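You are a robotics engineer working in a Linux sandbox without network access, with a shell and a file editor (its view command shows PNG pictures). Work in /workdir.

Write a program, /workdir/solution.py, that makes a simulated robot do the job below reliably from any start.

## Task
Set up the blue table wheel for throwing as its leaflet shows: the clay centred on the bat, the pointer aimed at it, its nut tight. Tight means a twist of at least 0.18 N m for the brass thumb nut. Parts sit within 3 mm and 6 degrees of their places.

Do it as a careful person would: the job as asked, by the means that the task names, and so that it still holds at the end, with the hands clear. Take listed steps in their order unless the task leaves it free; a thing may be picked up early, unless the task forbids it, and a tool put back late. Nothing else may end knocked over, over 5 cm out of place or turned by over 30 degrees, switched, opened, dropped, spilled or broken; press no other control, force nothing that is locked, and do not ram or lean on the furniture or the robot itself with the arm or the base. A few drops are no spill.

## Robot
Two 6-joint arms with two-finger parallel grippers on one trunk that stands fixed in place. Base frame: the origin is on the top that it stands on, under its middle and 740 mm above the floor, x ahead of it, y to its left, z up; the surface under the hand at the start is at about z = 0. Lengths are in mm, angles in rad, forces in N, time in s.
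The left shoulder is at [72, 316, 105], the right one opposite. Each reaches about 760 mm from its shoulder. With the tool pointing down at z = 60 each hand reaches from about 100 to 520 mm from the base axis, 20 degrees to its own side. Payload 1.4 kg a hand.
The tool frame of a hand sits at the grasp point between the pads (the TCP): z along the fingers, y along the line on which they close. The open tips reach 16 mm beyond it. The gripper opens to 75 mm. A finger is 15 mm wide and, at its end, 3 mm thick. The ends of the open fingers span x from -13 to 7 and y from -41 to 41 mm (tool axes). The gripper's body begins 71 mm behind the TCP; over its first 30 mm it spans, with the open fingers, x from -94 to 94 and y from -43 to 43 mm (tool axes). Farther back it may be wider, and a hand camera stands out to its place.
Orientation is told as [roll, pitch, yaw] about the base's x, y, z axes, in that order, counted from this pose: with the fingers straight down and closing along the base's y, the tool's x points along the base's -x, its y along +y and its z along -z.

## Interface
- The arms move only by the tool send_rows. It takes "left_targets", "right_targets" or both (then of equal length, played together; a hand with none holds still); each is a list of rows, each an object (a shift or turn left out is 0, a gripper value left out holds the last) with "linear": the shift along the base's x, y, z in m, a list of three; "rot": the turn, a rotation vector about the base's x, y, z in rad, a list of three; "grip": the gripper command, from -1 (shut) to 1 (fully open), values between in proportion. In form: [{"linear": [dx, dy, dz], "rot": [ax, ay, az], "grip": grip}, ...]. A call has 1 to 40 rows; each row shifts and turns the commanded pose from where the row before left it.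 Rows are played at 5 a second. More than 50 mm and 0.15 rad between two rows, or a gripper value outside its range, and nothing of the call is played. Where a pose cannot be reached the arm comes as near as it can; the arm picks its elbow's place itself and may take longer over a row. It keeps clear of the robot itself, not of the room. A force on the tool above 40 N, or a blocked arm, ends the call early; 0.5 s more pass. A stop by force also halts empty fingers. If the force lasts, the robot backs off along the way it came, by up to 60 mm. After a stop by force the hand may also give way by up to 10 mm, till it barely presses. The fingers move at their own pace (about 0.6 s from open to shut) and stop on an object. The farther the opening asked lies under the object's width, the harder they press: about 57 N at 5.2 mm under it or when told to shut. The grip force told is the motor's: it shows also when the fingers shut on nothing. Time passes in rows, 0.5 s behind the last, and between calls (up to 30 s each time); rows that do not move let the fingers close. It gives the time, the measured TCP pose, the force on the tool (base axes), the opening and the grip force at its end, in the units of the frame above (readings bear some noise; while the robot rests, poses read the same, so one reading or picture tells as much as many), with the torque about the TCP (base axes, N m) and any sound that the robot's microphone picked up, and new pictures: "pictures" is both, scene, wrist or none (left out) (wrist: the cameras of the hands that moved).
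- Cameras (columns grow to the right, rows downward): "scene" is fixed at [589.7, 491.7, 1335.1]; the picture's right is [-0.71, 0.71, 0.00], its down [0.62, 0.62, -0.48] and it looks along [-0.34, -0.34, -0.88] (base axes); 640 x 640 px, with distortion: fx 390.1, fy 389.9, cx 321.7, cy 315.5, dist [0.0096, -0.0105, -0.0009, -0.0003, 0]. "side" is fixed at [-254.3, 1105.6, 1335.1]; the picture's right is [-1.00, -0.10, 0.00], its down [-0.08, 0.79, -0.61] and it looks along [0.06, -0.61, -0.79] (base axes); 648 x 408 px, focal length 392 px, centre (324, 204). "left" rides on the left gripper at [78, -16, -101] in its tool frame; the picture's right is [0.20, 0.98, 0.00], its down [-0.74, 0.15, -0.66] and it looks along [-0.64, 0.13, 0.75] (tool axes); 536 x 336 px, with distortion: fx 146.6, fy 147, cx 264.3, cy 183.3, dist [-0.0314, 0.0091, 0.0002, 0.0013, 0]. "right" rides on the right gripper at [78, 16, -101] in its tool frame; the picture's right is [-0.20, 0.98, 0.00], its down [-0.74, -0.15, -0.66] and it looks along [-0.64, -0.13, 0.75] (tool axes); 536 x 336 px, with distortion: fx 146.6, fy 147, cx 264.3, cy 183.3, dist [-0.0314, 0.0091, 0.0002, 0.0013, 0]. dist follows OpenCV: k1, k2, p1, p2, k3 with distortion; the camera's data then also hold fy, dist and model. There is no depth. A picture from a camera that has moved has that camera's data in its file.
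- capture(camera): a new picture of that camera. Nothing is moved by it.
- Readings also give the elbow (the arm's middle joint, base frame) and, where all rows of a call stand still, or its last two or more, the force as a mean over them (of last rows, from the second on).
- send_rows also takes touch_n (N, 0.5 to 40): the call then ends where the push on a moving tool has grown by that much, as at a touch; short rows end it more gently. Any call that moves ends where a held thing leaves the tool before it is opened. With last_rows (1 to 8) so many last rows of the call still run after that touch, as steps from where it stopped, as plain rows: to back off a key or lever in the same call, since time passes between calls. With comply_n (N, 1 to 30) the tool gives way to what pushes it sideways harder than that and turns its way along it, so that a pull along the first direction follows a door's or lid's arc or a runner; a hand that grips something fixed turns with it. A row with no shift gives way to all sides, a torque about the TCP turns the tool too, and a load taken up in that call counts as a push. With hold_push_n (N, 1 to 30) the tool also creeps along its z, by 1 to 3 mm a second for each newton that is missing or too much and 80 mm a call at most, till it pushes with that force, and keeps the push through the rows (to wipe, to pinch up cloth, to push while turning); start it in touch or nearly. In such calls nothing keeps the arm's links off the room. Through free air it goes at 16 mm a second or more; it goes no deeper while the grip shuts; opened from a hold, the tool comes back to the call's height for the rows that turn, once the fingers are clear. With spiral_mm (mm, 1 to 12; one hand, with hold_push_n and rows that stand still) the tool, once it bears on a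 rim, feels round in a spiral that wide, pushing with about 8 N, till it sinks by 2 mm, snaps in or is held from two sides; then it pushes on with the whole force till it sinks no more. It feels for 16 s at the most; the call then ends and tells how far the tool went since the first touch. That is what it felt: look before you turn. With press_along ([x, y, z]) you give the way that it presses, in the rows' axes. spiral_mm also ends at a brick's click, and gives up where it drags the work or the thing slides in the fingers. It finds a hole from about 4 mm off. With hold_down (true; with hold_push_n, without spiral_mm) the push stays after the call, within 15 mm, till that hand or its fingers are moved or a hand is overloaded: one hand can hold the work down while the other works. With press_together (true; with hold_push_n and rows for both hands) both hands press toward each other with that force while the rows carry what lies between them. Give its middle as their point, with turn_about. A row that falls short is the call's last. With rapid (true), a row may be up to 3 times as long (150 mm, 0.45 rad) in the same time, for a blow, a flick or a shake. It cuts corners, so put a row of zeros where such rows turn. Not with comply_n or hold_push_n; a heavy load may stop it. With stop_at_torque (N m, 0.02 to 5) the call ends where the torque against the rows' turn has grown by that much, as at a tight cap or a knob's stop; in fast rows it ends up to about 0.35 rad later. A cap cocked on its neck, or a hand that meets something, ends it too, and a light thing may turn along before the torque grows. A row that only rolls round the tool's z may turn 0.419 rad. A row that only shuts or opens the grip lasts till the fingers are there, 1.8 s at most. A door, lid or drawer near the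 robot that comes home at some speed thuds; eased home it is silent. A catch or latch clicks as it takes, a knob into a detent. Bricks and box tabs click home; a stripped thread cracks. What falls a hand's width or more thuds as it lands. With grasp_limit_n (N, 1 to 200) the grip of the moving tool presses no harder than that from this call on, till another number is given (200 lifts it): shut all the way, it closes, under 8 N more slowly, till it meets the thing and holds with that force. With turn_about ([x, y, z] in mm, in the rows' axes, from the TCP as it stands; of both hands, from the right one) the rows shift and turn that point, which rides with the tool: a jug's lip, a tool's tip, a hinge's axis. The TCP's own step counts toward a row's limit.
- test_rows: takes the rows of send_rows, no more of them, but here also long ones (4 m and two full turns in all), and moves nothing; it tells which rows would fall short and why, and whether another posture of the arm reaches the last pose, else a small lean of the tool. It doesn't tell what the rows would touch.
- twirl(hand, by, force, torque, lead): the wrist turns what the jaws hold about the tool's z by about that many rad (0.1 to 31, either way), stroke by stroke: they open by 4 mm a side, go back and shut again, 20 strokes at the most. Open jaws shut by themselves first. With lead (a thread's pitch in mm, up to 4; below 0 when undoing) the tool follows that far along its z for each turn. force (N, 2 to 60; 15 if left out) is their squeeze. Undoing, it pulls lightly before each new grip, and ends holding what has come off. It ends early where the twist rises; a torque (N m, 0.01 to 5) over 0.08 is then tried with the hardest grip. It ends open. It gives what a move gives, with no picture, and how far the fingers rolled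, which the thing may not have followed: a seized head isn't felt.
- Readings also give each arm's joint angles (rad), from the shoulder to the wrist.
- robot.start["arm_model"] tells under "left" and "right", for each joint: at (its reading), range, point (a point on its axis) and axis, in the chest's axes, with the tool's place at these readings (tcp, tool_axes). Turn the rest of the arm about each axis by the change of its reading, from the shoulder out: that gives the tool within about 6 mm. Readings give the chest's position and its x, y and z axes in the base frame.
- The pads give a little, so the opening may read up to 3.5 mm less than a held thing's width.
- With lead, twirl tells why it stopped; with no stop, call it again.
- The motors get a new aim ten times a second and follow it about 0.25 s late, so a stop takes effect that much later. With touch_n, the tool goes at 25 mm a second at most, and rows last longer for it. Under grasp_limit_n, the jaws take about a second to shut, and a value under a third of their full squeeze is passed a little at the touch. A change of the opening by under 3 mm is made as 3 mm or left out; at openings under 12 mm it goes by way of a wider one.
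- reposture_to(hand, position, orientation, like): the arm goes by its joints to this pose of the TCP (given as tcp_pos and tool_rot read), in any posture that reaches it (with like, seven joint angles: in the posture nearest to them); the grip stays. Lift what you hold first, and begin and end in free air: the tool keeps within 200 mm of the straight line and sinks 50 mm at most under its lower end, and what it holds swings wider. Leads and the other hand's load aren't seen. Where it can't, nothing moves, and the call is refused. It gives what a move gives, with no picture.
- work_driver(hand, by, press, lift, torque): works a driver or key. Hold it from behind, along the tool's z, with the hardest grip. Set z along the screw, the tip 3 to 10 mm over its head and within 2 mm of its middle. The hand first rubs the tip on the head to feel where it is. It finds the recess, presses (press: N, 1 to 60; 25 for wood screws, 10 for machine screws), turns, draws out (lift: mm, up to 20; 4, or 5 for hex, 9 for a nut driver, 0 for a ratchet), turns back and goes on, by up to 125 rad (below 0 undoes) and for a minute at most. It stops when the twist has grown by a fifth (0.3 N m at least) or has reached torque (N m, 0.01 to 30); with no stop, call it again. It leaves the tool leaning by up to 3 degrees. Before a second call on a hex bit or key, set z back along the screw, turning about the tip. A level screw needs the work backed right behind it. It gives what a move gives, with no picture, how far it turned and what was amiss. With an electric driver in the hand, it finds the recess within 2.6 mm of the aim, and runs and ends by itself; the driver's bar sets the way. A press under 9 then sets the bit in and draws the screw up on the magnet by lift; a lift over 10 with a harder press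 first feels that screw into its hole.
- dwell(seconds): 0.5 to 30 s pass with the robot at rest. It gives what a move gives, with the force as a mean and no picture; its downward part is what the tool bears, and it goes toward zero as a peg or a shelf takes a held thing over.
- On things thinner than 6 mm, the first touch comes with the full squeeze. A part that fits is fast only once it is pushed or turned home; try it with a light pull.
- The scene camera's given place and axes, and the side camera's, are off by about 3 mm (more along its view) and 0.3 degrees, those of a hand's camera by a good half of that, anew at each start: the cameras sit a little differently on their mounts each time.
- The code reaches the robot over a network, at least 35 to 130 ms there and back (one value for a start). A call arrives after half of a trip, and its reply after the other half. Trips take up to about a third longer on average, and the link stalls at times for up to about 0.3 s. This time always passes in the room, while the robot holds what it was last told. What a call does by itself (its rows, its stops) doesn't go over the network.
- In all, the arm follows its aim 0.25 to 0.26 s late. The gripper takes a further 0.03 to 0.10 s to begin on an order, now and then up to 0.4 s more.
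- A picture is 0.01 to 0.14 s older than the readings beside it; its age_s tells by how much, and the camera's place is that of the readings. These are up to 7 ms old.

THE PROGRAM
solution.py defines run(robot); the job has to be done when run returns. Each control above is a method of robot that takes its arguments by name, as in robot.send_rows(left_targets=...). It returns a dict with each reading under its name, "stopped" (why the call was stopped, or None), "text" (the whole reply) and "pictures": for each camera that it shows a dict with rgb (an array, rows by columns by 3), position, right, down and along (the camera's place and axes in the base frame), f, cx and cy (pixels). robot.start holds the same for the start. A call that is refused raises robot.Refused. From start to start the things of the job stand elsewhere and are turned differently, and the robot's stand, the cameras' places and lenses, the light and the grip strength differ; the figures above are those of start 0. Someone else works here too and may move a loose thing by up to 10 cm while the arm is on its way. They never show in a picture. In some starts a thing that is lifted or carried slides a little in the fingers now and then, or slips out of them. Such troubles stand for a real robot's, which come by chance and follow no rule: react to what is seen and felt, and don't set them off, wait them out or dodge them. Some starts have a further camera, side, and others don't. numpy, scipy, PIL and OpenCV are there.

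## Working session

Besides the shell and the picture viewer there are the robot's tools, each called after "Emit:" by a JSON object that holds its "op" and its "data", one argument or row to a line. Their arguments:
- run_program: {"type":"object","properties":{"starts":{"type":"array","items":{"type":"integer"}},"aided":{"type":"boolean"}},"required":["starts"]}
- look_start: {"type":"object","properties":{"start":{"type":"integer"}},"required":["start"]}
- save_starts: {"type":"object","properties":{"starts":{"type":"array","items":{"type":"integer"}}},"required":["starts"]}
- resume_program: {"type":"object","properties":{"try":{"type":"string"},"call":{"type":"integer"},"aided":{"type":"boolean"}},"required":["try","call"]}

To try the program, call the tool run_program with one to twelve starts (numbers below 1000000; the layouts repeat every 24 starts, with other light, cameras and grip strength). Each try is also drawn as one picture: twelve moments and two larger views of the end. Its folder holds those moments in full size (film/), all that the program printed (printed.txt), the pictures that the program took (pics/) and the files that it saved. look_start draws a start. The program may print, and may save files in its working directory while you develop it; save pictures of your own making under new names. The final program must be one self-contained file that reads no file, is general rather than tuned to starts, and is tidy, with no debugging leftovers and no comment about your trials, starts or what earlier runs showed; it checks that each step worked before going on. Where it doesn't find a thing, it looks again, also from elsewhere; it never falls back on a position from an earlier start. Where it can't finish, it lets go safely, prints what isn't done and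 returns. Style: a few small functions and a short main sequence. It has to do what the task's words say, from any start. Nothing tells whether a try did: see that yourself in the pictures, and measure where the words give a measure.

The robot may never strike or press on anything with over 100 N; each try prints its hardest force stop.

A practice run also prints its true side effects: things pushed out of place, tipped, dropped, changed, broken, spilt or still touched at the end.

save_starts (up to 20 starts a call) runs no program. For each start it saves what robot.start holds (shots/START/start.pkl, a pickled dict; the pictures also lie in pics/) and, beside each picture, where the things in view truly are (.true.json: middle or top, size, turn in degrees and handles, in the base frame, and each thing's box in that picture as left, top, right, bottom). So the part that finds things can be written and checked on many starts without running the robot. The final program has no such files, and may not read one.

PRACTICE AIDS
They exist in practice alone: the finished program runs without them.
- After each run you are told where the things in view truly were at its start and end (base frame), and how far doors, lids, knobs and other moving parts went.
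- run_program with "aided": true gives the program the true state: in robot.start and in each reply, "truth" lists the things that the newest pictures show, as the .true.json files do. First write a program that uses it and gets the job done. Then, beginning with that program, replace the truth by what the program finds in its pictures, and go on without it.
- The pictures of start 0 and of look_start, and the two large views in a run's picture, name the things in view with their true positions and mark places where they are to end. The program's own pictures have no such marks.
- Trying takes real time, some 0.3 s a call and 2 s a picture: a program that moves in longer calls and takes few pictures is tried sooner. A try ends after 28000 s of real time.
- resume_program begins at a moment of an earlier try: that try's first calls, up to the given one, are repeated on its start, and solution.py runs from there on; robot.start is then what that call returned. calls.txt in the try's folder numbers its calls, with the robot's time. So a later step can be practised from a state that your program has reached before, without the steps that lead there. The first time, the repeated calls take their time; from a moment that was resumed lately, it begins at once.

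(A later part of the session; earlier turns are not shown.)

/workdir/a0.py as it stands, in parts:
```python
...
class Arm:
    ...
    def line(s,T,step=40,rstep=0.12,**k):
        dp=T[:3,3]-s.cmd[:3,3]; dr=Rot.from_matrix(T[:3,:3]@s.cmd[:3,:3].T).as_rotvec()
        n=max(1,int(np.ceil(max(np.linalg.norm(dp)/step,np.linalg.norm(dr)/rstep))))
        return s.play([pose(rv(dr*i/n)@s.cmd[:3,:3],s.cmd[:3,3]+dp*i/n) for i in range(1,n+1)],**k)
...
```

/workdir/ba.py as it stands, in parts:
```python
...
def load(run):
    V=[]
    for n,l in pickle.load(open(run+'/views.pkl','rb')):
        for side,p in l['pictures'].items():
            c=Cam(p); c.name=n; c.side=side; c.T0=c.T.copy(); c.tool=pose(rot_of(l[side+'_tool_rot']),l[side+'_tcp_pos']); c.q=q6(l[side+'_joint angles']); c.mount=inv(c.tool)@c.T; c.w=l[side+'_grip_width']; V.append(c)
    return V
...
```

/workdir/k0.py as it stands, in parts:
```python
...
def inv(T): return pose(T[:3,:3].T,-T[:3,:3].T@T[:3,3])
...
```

View /workdir/v/l.png

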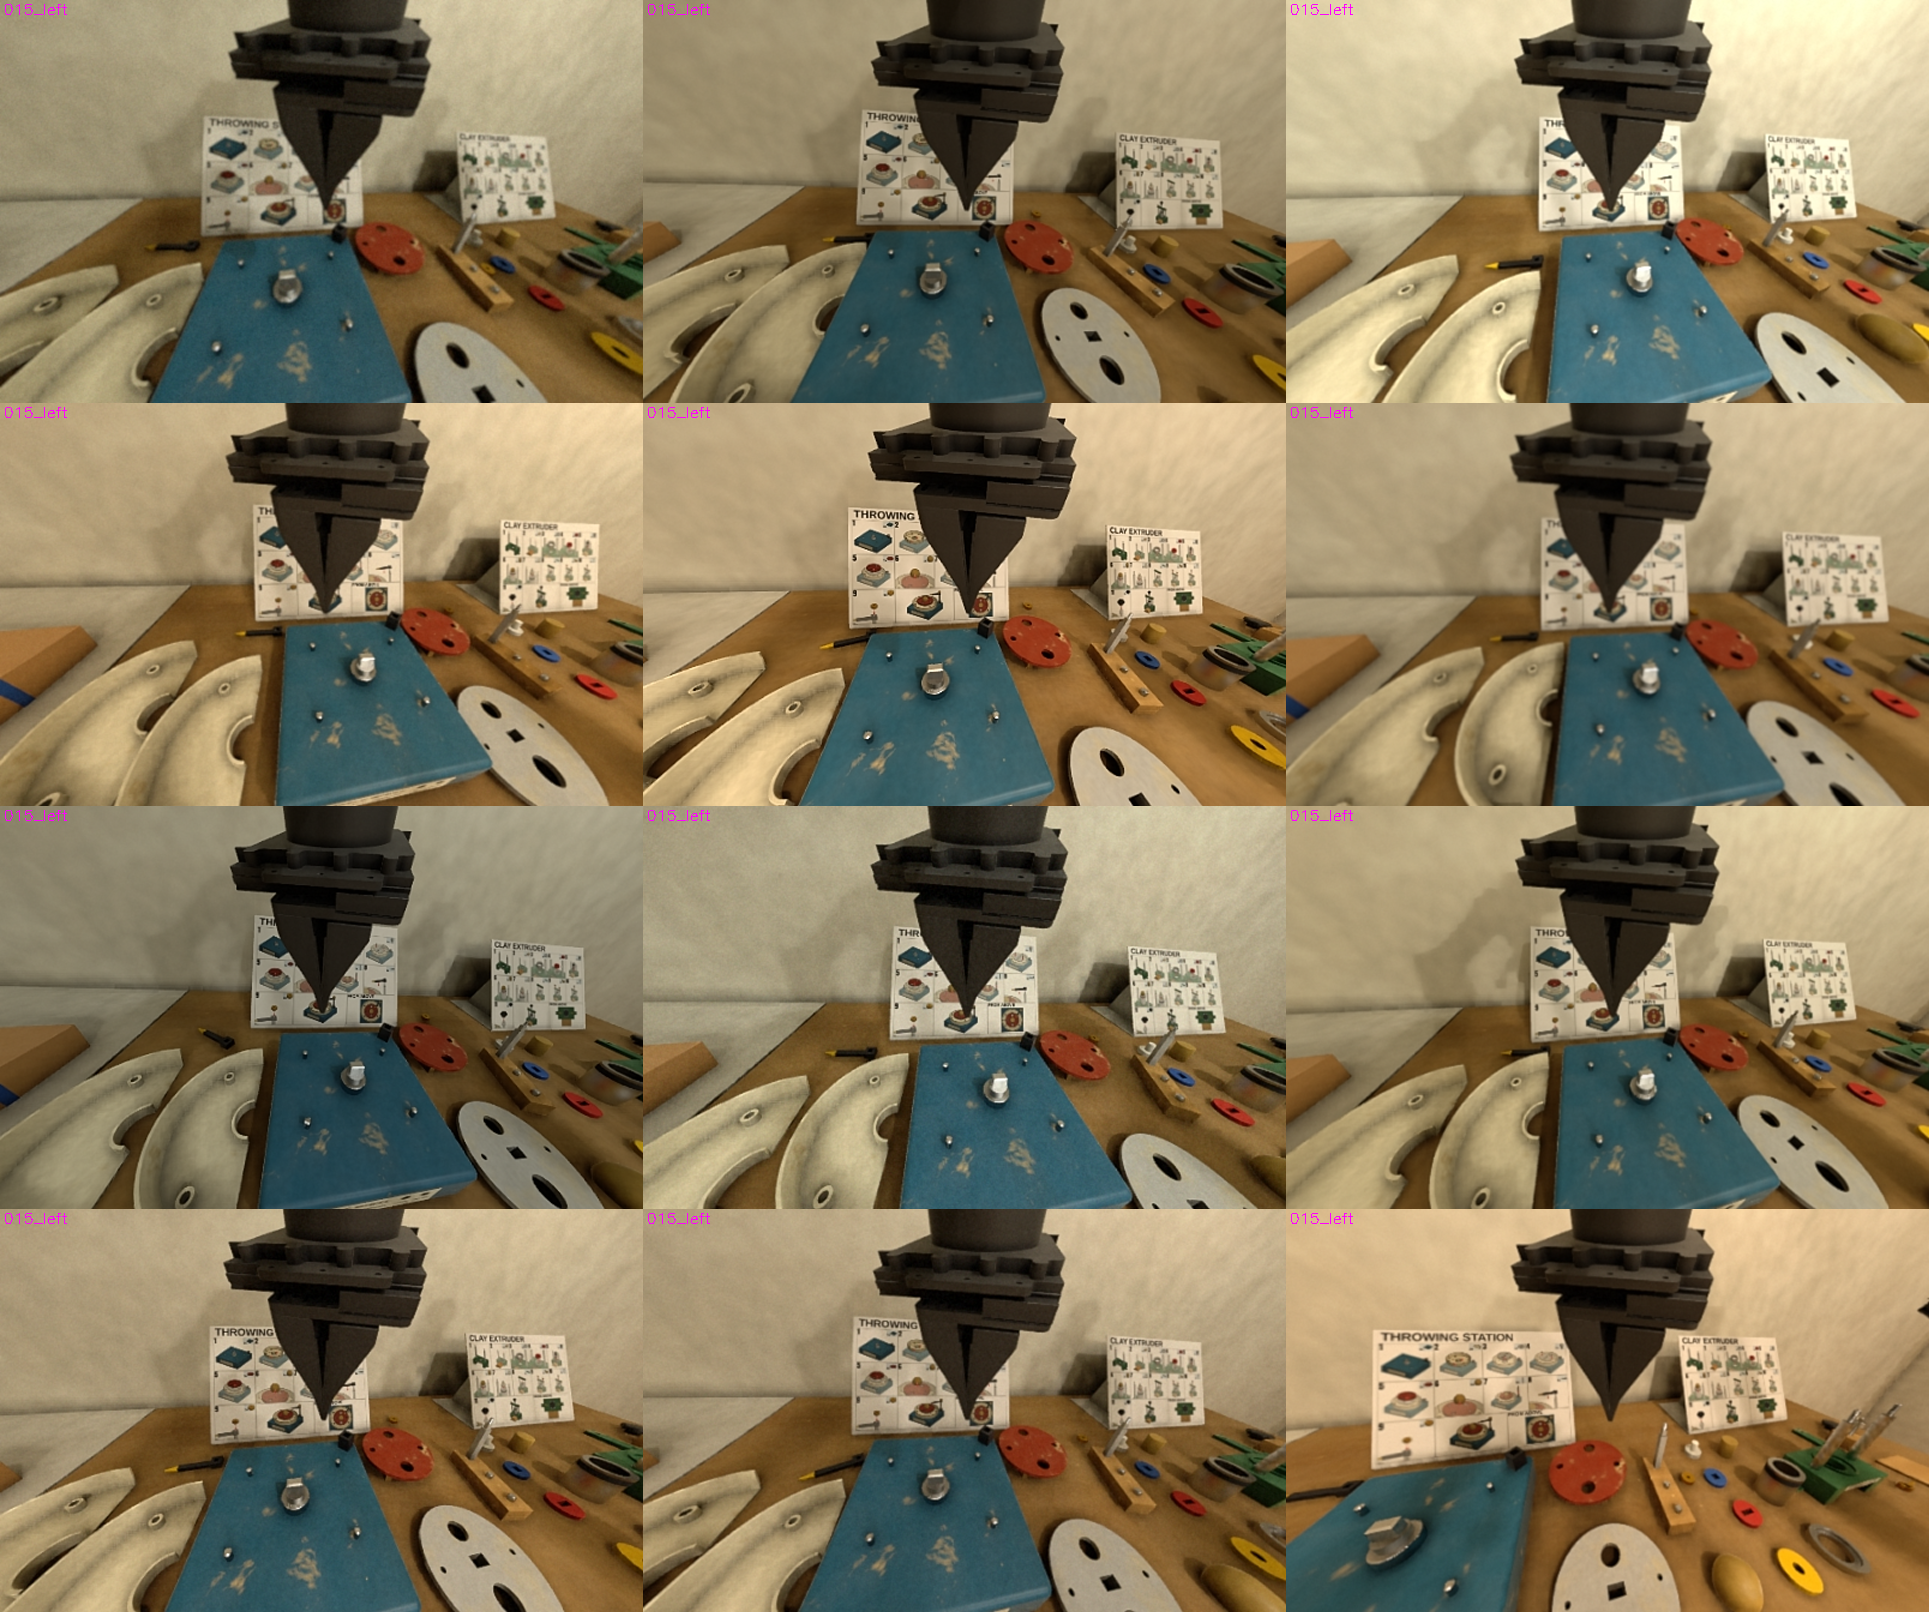

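```bash
mkdir -p /workdir/src && cd /workdir/src && cat > 10_poses.py <<'E'
"""Sets up the blue table wheel in the order of its leaflet.

The edges of the parts' models are matched in the hand cameras' pictures. One
Kalman filter gathers from them where each part is and how far each arm truly
lies from its readings. Lengths are in mm, angles in rad, forces in N.
"""
import itertools

import cv2
import numpy as np
from numpy.linalg import inv, norm
from scipy.spatial import ConvexHull
from scipy.spatial.transform import Rotation

DEG = np.pi / 180
X, Y, Z = np.eye(3)


class Failed(Exception):
    """A step did not work."""


# ---------------------------------------------------------------------- poses

def pose(shift=(0, 0, 0), turn=(0, 0, 0)):
    T = np.eye(4)
    T[:3, :3] = cv2.Rodrigues(np.array(turn, float))[0]
    T[:3, 3] = shift
    return T


def step(v):
    return pose(v[:3], v[3:])


def spin(angle, axis=Z):
    return pose(turn=angle * axis)


def lifted(T, height):
    return pose(height * Z) @ T


def offset(A, B):
    """Shift and rotation vector, in the base's axes, that lead from A to B."""
    turn = Rotation.from_matrix(B[:3, :3] @ A[:3, :3].T).as_rotvec()
    return np.r_[B[:3, 3] - A[:3, 3], turn]


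def place(T, points):
    return points @ T[:3, :3].T + T[:3, 3]


def adjoint(T):
    """Carries a small motion from T's own axes to those that T is given in."""
    A = np.zeros((6, 6))
    A[:3, :3] = A[3:, 3:] = T[:3, :3]
    A[:3, 3:] = np.cross(T[:3, 3], T[:3, :3].T).T
    return A


def unit(v):
    return v / (norm(v, axis=-1, keepdims=True) + 1e-9)


DOWN = spin(np.pi, Y)


def tool(point, heading, tilt, lean=0.0):
    """The tool with its fingers tilted from straight down toward a heading."""
    return pose(point, heading * Z) @ spin(lean, X) @ spin(-tilt, Y) @ DOWN


E
cat > 20_shapes.py <<'E'
# --------------------------------------------------------------------- shapes

def lathe(profile, x=0, y=0, sides=24):
    a = np.linspace(0, 2 * np.pi, sides, endpoint=False)
    return np.array([(x + r * np.cos(t), y + r * np.sin(t), z) for r, z in profile for t in a])


def rod(r, z0, z1, x=0, y=0, sides=24):
    return lathe([(r, z0), (r, z1)], x, y, sides)


def half_lathe(profile, sides):
    return np.array([(r * np.cos(t), r * np.sin(t), z) for r, z in profile
                     for t in np.linspace(1 / r, np.pi - 1 / r, sides + 1)])


def block(hx, hy, z0, z1, x=0, y=0):
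    return np.array(list(itertools.product((x - hx, x + hx), (y - hy, y + hy), (z0, z1))), float)


def edge_points(a, b, normals):
    """Rows of a point on the edge, the stretch it stands for and both faces' normals."""
    n = int(norm(b - a) / 2.5) + 1
    return [np.r_[a + (b - a) * (k + 0.5) / n, (b - a) / n, normals] for k in range(n)]


class Solid:
    """The convex hull of some points, less convex holes."""

    def __init__(self, points, *holes):
        hull = ConvexHull(points)
        self.planes = hull.equations[np.unique(hull.equations.round(4) + 0.0, axis=0, return_index=True)[1]]
        self.middle = (points.min(0) + points.max(0)) / 2
        self.radius = norm(points - self.middle, axis=1).max()
        self.holes = [Solid(hole) for hole in holes]
        normal, rows = hull.equations[:, :3], []
        for i, (corners, neighbours) in enumerate(zip(hull.simplices, hull.neighbors)):
            for k, j in enumerate(neighbours):
                if j > i and normal[i] @ normal[j] < 0.99999:
                    rows += edge_points(*points[np.delete(corners, k)], np.r_[normal[i], normal[j]])
        self.edges = np.array(rows)
        rims = []
        for hole in self.holes:
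            E = hole.edges
            rims.append(E[((E[:, 6:9] * E[:, 9:]).sum(1) < 0.8) & (self.depth(E[:, :3]) < 0.1)]
                        * np.repeat([1, -1], 6))
            hole.planes = hole.planes[norm(hole.planes[:, None] - self.planes, axis=2).min(1) > 1e-3]
        E = np.vstack([self.edges] + rims)
        self.edges = E[self.gap(E[:, :3]) < 0.1]

    def depth(self, points):
        return (points @ self.planes[:, :3].T + self.planes[:, 3]).max(1)

    def gap(self, points):
        """At most the distance from each point to the solid; negative inside it."""
        return np.max([self.depth(points)] + [-hole.depth(points) for hole in self.holes], 0)

    def span(self, eye, rays, grow):
        slope = rays @ self.planes[:, :3].T
        slope[np.abs(slope) < 1e-9] = 1e-9
        t = (grow - self.planes[:, 3] - self.planes[:, :3] @ eye) / slope
        return np.where(slope < 0, t, 0).max(1), np.where(slope > 0, t, 1).min(1)

    def hides(self, eye, points, grow):
        """Which of the points can't be seen from the eye."""
        hidden = crosses(eye, points, self.middle, self.radius + 3)
        if hidden.any():
            rays = points[hidden] - eye
            enter, leave = self.span(eye, rays, grow)
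            inside = np.minimum(leave, 1) - np.maximum(enter, 0)
            for hole in self.holes:
                a, b = hole.span(eye, rays, 0.1)
                inside -= (np.minimum(b, leave) - np.maximum(a, enter)).clip(0)
            hidden[hidden] = inside * norm(rays, axis=1) > 0.2
        return hidden


def crosses(eye, points, middle, radius):
    """Which lines from the eye to the points pass through a ball."""
    rays = points - eye
    t = (rays @ (middle - eye) / (rays ** 2).sum(1)).clip(0, 1)
    return norm(eye + rays * t[:, None] - middle, axis=1) < radius


class Shape:
    def __init__(self, *solids, edges=None, grow=-0.05):
        self.solids, self.grow = solids, grow
        self.edges = np.vstack([s.edges for s in solids]) if edges is None else edges
        points = np.vstack([s.edges[:, :3] for s in solids])
        self.middle = (points.min(0) + points.max(0)) / 2
        self.radius = norm(points - self.middle, axis=1).max()
        self.points = points[np.unique((points / 8).round(), axis=0, return_index=True)[1]]


DECK = 66.3
SOCKET = pose((102.2, -102.2, 0), np.pi / 4 * Z)


def wheel_shape():
    corner = [8 * np.array([np.cos(a) * np.cos(e), np.sin(a) * np.cos(e), np.sin(e)])
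              for a, e in itertools.product(np.linspace(0, np.pi / 2, 4), repeat=2)]
    body = np.array([(i * (117 + x), j * (117 + y), h) for i in (1, -1) for j in (1, -1)
                     for x, y, z in corner for h in (DECK - 8 + z, 8 - z)])
    pegs = [Solid(lathe([(4, DECK), (4, 80), (2.5, 82)], i * 55.2, j * 75.6))
            for i in (1, -1) for j in (1, -1)]
    return Shape(Solid(body), *pegs,
                 Solid(lathe([(20, DECK), (20, 81.3), (19, 82.3)], sides=32)), Solid(rod(14, 82.3, 94.3)),
                 Solid(np.vstack([block(6, 10.5, 94.3, 110.5), block(5, 10.5, 94.3, 112)])),
                 Solid(place(SOCKET, block(11.8, 11.8, DECK, 96.3)), place(SOCKET, block(6.5, 6.5, 70, 96.3))))


def pan_shape():
    return Shape(Solid(half_lathe([(114.6, 0), (122, 40)], 48),
                       lathe([(111.3, 3.6), (118.1, 40)], sides=96), rod(24.4, 0, 5)),
                 Solid(half_lathe([(28.3, 3.6), (28.3, 19.6)], 16), rod(24.4, 3.6, 19.6, sides=32)),
                 *[Solid(rod(8.7, 3.6, 18, i * 75.7, 55.4), rod(4.75, 3.6, 18, i * 75.7, 55.4)) for i in (1, -1)])


def disc(r, z0, z1, finger_hole, finger_x, pin_hole, *holes):
    return Solid(rod(r, z0, z1, sides=96), *holes,
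                 *[rod(finger_hole, z0, z1, x=i * finger_x, sides=32) for i in (1, -1)],
                 *[rod(pin_hole, z0, z1, y=i * 58.1, sides=16) for i in (1, -1)])


def finger_shape(side):
    """One finger, its pad in the plane y = 0, with the two edges that stand out in pictures."""
    flip = np.array([1, side, 1])
    levels = [np.array([(x0, 0, z), (7.1, 0, z), (7.1, thick, z), (x0 + slant, thick, z)]) * flip
              for z, x0, thick, slant in ((16, -3.5, 2.6, 0), (-12, -28, 7.4, 8), (-50, -62, 25, 30), (-75, -88, 30, 0))]
    lines = [[(7.0, 3.0, 13), (7.1, 7.4, -12), (7.3, 18.2, -38)],
             [(-7.1, -0.2, 12), (-29.3, 1.0, -12), (-54.3, 2.8, -40)]]
    edges = [row for line in np.array(lines) * flip for a, b in zip(line, line[1:])
             for row in edge_points(a, b, np.zeros(6))]
    return Shape(*[Solid(np.vstack(pair)) for pair in zip(levels, levels[1:])], edges=np.array(edges), grow=1.2)


SHAPES = {
    'wheel': wheel_shape(),
    'pan': pan_shape(),
    'head': Shape(disc(75, 11.4, 20, 14, 36, 3.5, block(6.5, 11, 11.4, 20)), Solid(rod(20, 0, 11.4))),
    'bat': Shape(disc(78, 0, 9, 13.2, 50.2, 6.85)),
    'rack': Shape(Solid(block(70, 22, 0, 30))),
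    'pin': Shape(Solid(lathe([(6, 0), (6, 8.5), (4.5, 10)])), Solid(rod(3, -12, 0, sides=16))),
    'ball': Shape(Solid(lathe([(25.9 * np.cos(e), 21.8 * (1 + np.sin(e))) for e in np.linspace(-1.2, 1.45, 17)], sides=32))),
    'post': Shape(Solid(block(6, 6, 0, 110.3)), Solid(block(4, 4, 110.3, 122.5)), Solid(rod(2.8, 122.5, 136, sides=16))),
    'pointer': Shape(Solid(block(11, 11, 0, 14.8), block(4.5, 4.5, 0, 14.8)), Solid(block(32.3, 6, 0.5, 9.4, x=43.3)),
                     Solid(np.vstack([block(0, 6, 2, 8, x=75.6), block(0, 0.5, 5, 6, x=100)]))),
    'nut': Shape(Solid(rod(13.2, 4, 14.2, sides=32), rod(3.1, 4, 14.2, sides=16)), Solid(rod(7, 0, 4))),
}
FINGERS = {side: finger_shape(side) for side in (1, -1)}
PALM = Shape(Solid(block(50, 75, -200, -62, x=-43)), edges=np.zeros((0, 12)))


E
cat > 30_kinematics.py <<'E'
# ----------------------------------------------------------------- kinematics

LOWER = np.array([-2.583, -1.536, 0.035, -1.536, 0.035, -2.059])
UPPER = np.array([3.019, 2.059, 3.054, 1.536, 3.107, 2.059])
STRAIGHT = np.array([0, 0, np.pi / 2, 0, np.pi / 2, 0])
FLANGE = pose((166.3, 0, -44), np.pi / 2 * Y)
MASSES = [(1, (0, 0, 132), 1.4), (2, (120, 0, 55), 1.0), (3, (50, 0, 40), 0.45),
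          (4, (10, 0, 0), 0.4), (6, (-35, 0, -90), 0.7)]


class Chain:
    """The joints of one arm; sign is 1 for the right arm and -1 for the left."""

    def __init__(self, sign):
        self.sign = sign
        self.links = np.array([(60, -300 * sign, 105), (20, 0, 0), (0, 0, 264), (245, 0, 60), (74, 0, 0), (0, 0, 0)])
        self.axes = np.array([sign * Z, Y, Y, Y, -sign * Z, sign * X])

    def frames(self, q):
        """The frames of the six joints and of the tool."""
        F = list(itertools.accumulate(map(pose, self.links, self.axes * (q - STRAIGHT)[:, None]), np.matmul))
        return np.array(F + [F[-1] @ FLANGE])

    def screws(self, F):
        """The motion that each joint gives, one to a column."""
        axes = (F[:6, :3, :3] @ self.axes[:, :, None])[:, :, 0]
        return np.c_[np.cross(F[:6, :3, 3], axes), axes].T

    def loads(self, F, payload):
        """The torque of gravity on each joint, in N m."""
        screws, torque = self.screws(F), np.zeros(6)
        for link, point, mass in MASSES + [(6, *payload)]:
            x, y, _ = place(F[link], np.array(point))
            torque[:link + 1] -= 9.8e-3 * mass * (np.array([0, 0, 1, y, -x, 0]) @ screws)[:link + 1]
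        return torque

    def joints(self, T):
        """The joint angles for a pose of the tool, and how far they are from their limits."""
        x, y, z = T[:3, 3] - 44 * T[:3, 0] - 166.3 * T[:3, 2] - self.links[0]
        heading = np.arctan2(y, x)
        M = spin(-heading) @ T
        yaw, pitch = np.arcsin(np.clip(M[1, 2], -1, 1)), np.arctan2(-M[2, 2], M[0, 2])
        M = spin(-yaw) @ spin(-pitch, Y) @ M
        out, up = np.hypot(x, y) - 20 - 74 * np.cos(pitch), z + 74 * np.sin(pitch)
        forearm, reach = np.hypot(245, 60), np.hypot(out, up)
        bend = np.arccos(np.clip((reach ** 2 - 264 ** 2 - forearm ** 2) / (2 * 264 * forearm), -1, 1))
        shoulder = np.arctan2(out, up) - np.arctan2(forearm * np.sin(bend), 264 + forearm * np.cos(bend))
        elbow = bend + np.arctan2(60, 245)
        q = np.array([self.sign * heading, shoulder, elbow, pitch + np.pi / 2 - shoulder - elbow,
                      np.pi / 2 - self.sign * yaw, self.sign * np.arctan2(M[2, 1], M[1, 1])])
        return q, min((q - LOWER).min(), (UPPER - q).min(), (264 + forearm - reach) / 100)


def hand_balls(opening):
    """Balls (x, y, z, r) in the tool frame that fill the fingers, the palm and the camera."""
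    balls = []
    for side in (1, -1):
        for z, x0, x1, thick in ((14.5, -2, 5.5, 3), (8, -9, 5, 4), (0, -16, 4.5, 5.3), (-12, -25, 3.5, 7.4),
                                 (-25, -34, 1, 13), (-38, -44, -2, 18), (-52, -68, -7, 28)):
            count = 2 + int((x1 - x0) / max(thick, 6))
            balls += [(x, side * (opening + thick) / 2, z, thick / 2) for x in np.linspace(x0, x1, count)]
        balls += [(x, side * y, -74, 15) for x in (-10, -44, -78) for y in (12, max(36, opening / 2 + 14))]
    return np.array(balls + [(80, 0, -103, 32), (35, 0, -120, 20), (-44, 0, -105, 33), (-44, 0, -140, 33), (-44, 0, -175, 36)])


ARM_BALLS = {2: np.array([(x, 0, 60, 36) for x in range(0, 250, 50)]),
             3: np.array([(0, 0, 0, 42), (37, 0, 40, 38), (74, 0, 55, 40)])}


def place_balls(T, balls):
    return np.c_[place(T, balls[:, :3]), balls[:, 3]]


E
cat > 40_belief.py <<'E'
# ----------------------------------------------------------------- the filter

class Belief:
    """Small corrections to all poses and to both arms' models, with their covariance."""

    def __init__(self):
        self.mean, self.cov = np.zeros(0), np.zeros((0, 0))

    def add(self, sigma):
        n = len(self.mean)
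        self.mean, self.cov = np.pad(self.mean, (0, len(sigma))), np.pad(self.cov, (0, len(sigma)))
        index = np.arange(n, n + len(sigma))
        self.fade(index, 0, sigma)
        return index

    def fade(self, index, keep, sigma):
        """Keeps this share of what is known about some corrections."""
        self.mean[index] *= keep
        self.cov[index] *= np.reshape(keep, (-1, 1))
        self.cov[:, index] *= keep
        self.cov[index, index] += (1 - np.square(keep)) * np.square(sigma)

    def learn(self, H, error, sigma):
        """Takes in that H times the change of the corrections is the error, give or take sigma."""
        gain = self.cov @ H.T @ inv(H @ self.cov @ H.T + np.diag(np.square(sigma)))
        self.mean = self.mean + gain @ error
        self.cov = self.cov - gain @ H @ self.cov


class Body:
    """Something with a pose, on the table or riding on a parent."""

    def __init__(self, belief, T, sigma=(), parent=None, shape=None, name=''):
        self.belief, self.T, self.parent, self.shape, self.name = belief, T, parent, shape, name
        self.index = belief.add(sigma)

    @property
    def local(self):
        return self.T @ step(self.belief.mean[self.index]) if len(self.index) else self.T

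    @property
    def pose(self):
        return self.parent.pose @ self.local if self.parent else self.local

    def jacobian(self):
        J = self.parent.jacobian() if self.parent else np.zeros((6, len(self.belief.mean)))
        if len(self.index):
            J[:, self.index] += adjoint(self.pose)
        return J

    def motion_against(self, other):
        """How the corrections move this body against another, in this body's axes."""
        return adjoint(inv(self.pose)) @ (self.jacobian() - (other.jacobian() if other else 0))

    def put(self, T, sigma, parent=None):
        """Forgets the old pose for a new one, given against the parent."""
        self.T, self.parent = T, parent
        self.belief.fade(self.index, 0, sigma)

    def attach(self, parent):
        """From now on the body rides on the parent, where it is."""
        belief, F = self.belief, np.eye(len(self.belief.mean))
        F[self.index] = self.motion_against(parent)
        self.T, self.parent = (inv(parent.pose) if parent else np.eye(4)) @ self.pose, parent
        belief.mean[self.index] = 0
        belief.cov = F @ belief.cov @ F.T

    def loosen(self, sigma, frame=None):
        """The body may have moved by about sigma in the frame's axes."""
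        A = np.eye(6) if frame is None else adjoint(inv(self.pose) @ frame)
        self.belief.cov[np.ix_(self.index, self.index)] += A * np.square(sigma) @ A.T

    def settle(self, T, sigma, other=None):
        """The body is known to lie at T, give or take sigma in T's axes."""
        self.belief.learn(self.motion_against(other), -offset(np.eye(4), inv(T) @ self.pose), sigma)


E
```

```text
(no output)
```

```bash
cd /workdir && python kfit.py 2>&1 | grep -A1 "(1, 1, 1)" | cut -c1-400; python - <<'E'
import json,glob
for s in range(24):
    for f in ['scene']:
        t=json.load(open(f'/workdir/shots/{s}/pics/000_{f}.true.json'))['things']
    names=set()
    for f in glob.glob(f'/workdir/shots/{s}/pics/*.true.json'):
        names|={x['name'] for x in json.load(open(f))['things']}
    if s<3 or s==15: print(s,sorted(names))
E
```

```text
left (1, 1, 1) rms [0.62 0.79 0.44 0.74 0.39 0.7 ] med [0.26 0.57 0.15 0.17 0.17 0.15] 
  off [-0.17  0.25 -0.66 -0.38  0.11  2.13] mount [-0.15 -0.12  0.23] [ 0. -0. -0.] sag [ 0.    0.04  0.24  0.23  0.43 -0.  ] base [1.8  2.66 0.52] [ 0.05 -1.06 -0.23] tool [-0.04 -1.28  0.61] [-0.    0.11 -0.93]
--
right (1, 1, 1) rms [0.44 0.41 0.35 1.57 0.26 0.25] med [0.25 0.3  0.25 0.15 0.14 0.16] 
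  off [ 0.25 -0.04 -0.64  0.64  2.17  0.46] mount [0.55 0.41 0.26] [-0.01  0.02  0.  ] sag [ 0.    0.03  0.12  0.25  0.08 -0.  ] base [ 1.29  0.94 -1.28] [-0.   -0.45  0.3 ] tool [-2.19  1.24 -0.49] [-0.04 -0.07 -0.35]
0 ['aluminium head', 'banded barrel', 'bat pin', 'blue bar die', 'brass thumb nut', 'clay slug', 'gauge pointer', 'gauge post', 'pin rack', 'red strap die', 'small red bat', 'splash pan half', 'stiff clay ball', 'white piston']
1 ['aluminium head', 'banded barrel', 'bat pin', 'blue bar die', 'brass thumb nut', 'clay slug', 'gauge pointer', 'gauge post', 'red strap die', 'small red bat', 'splash pan half', 'stiff clay ball', 'table wheel', 'white piston']
2 ['aluminium head', 'banded barrel', 'bat pin', 'blue bar die', 'brass thumb nut', 'gauge pointer', 'gauge post', 'pin rack', 'red strap die', 'small red bat', 'splash pan half', 'stiff clay ball', 'table wheel', 'white piston']
15 ['aluminium head', 'banded barrel', 'bat pin', 'bat rest', 'brass thumb nut', 'clay slug', 'die ring', 'gauge pointer', 'gauge post', 'green yoke', 'small red bat', 'splash pan half', 'stiff clay ball', 'table wheel']
```

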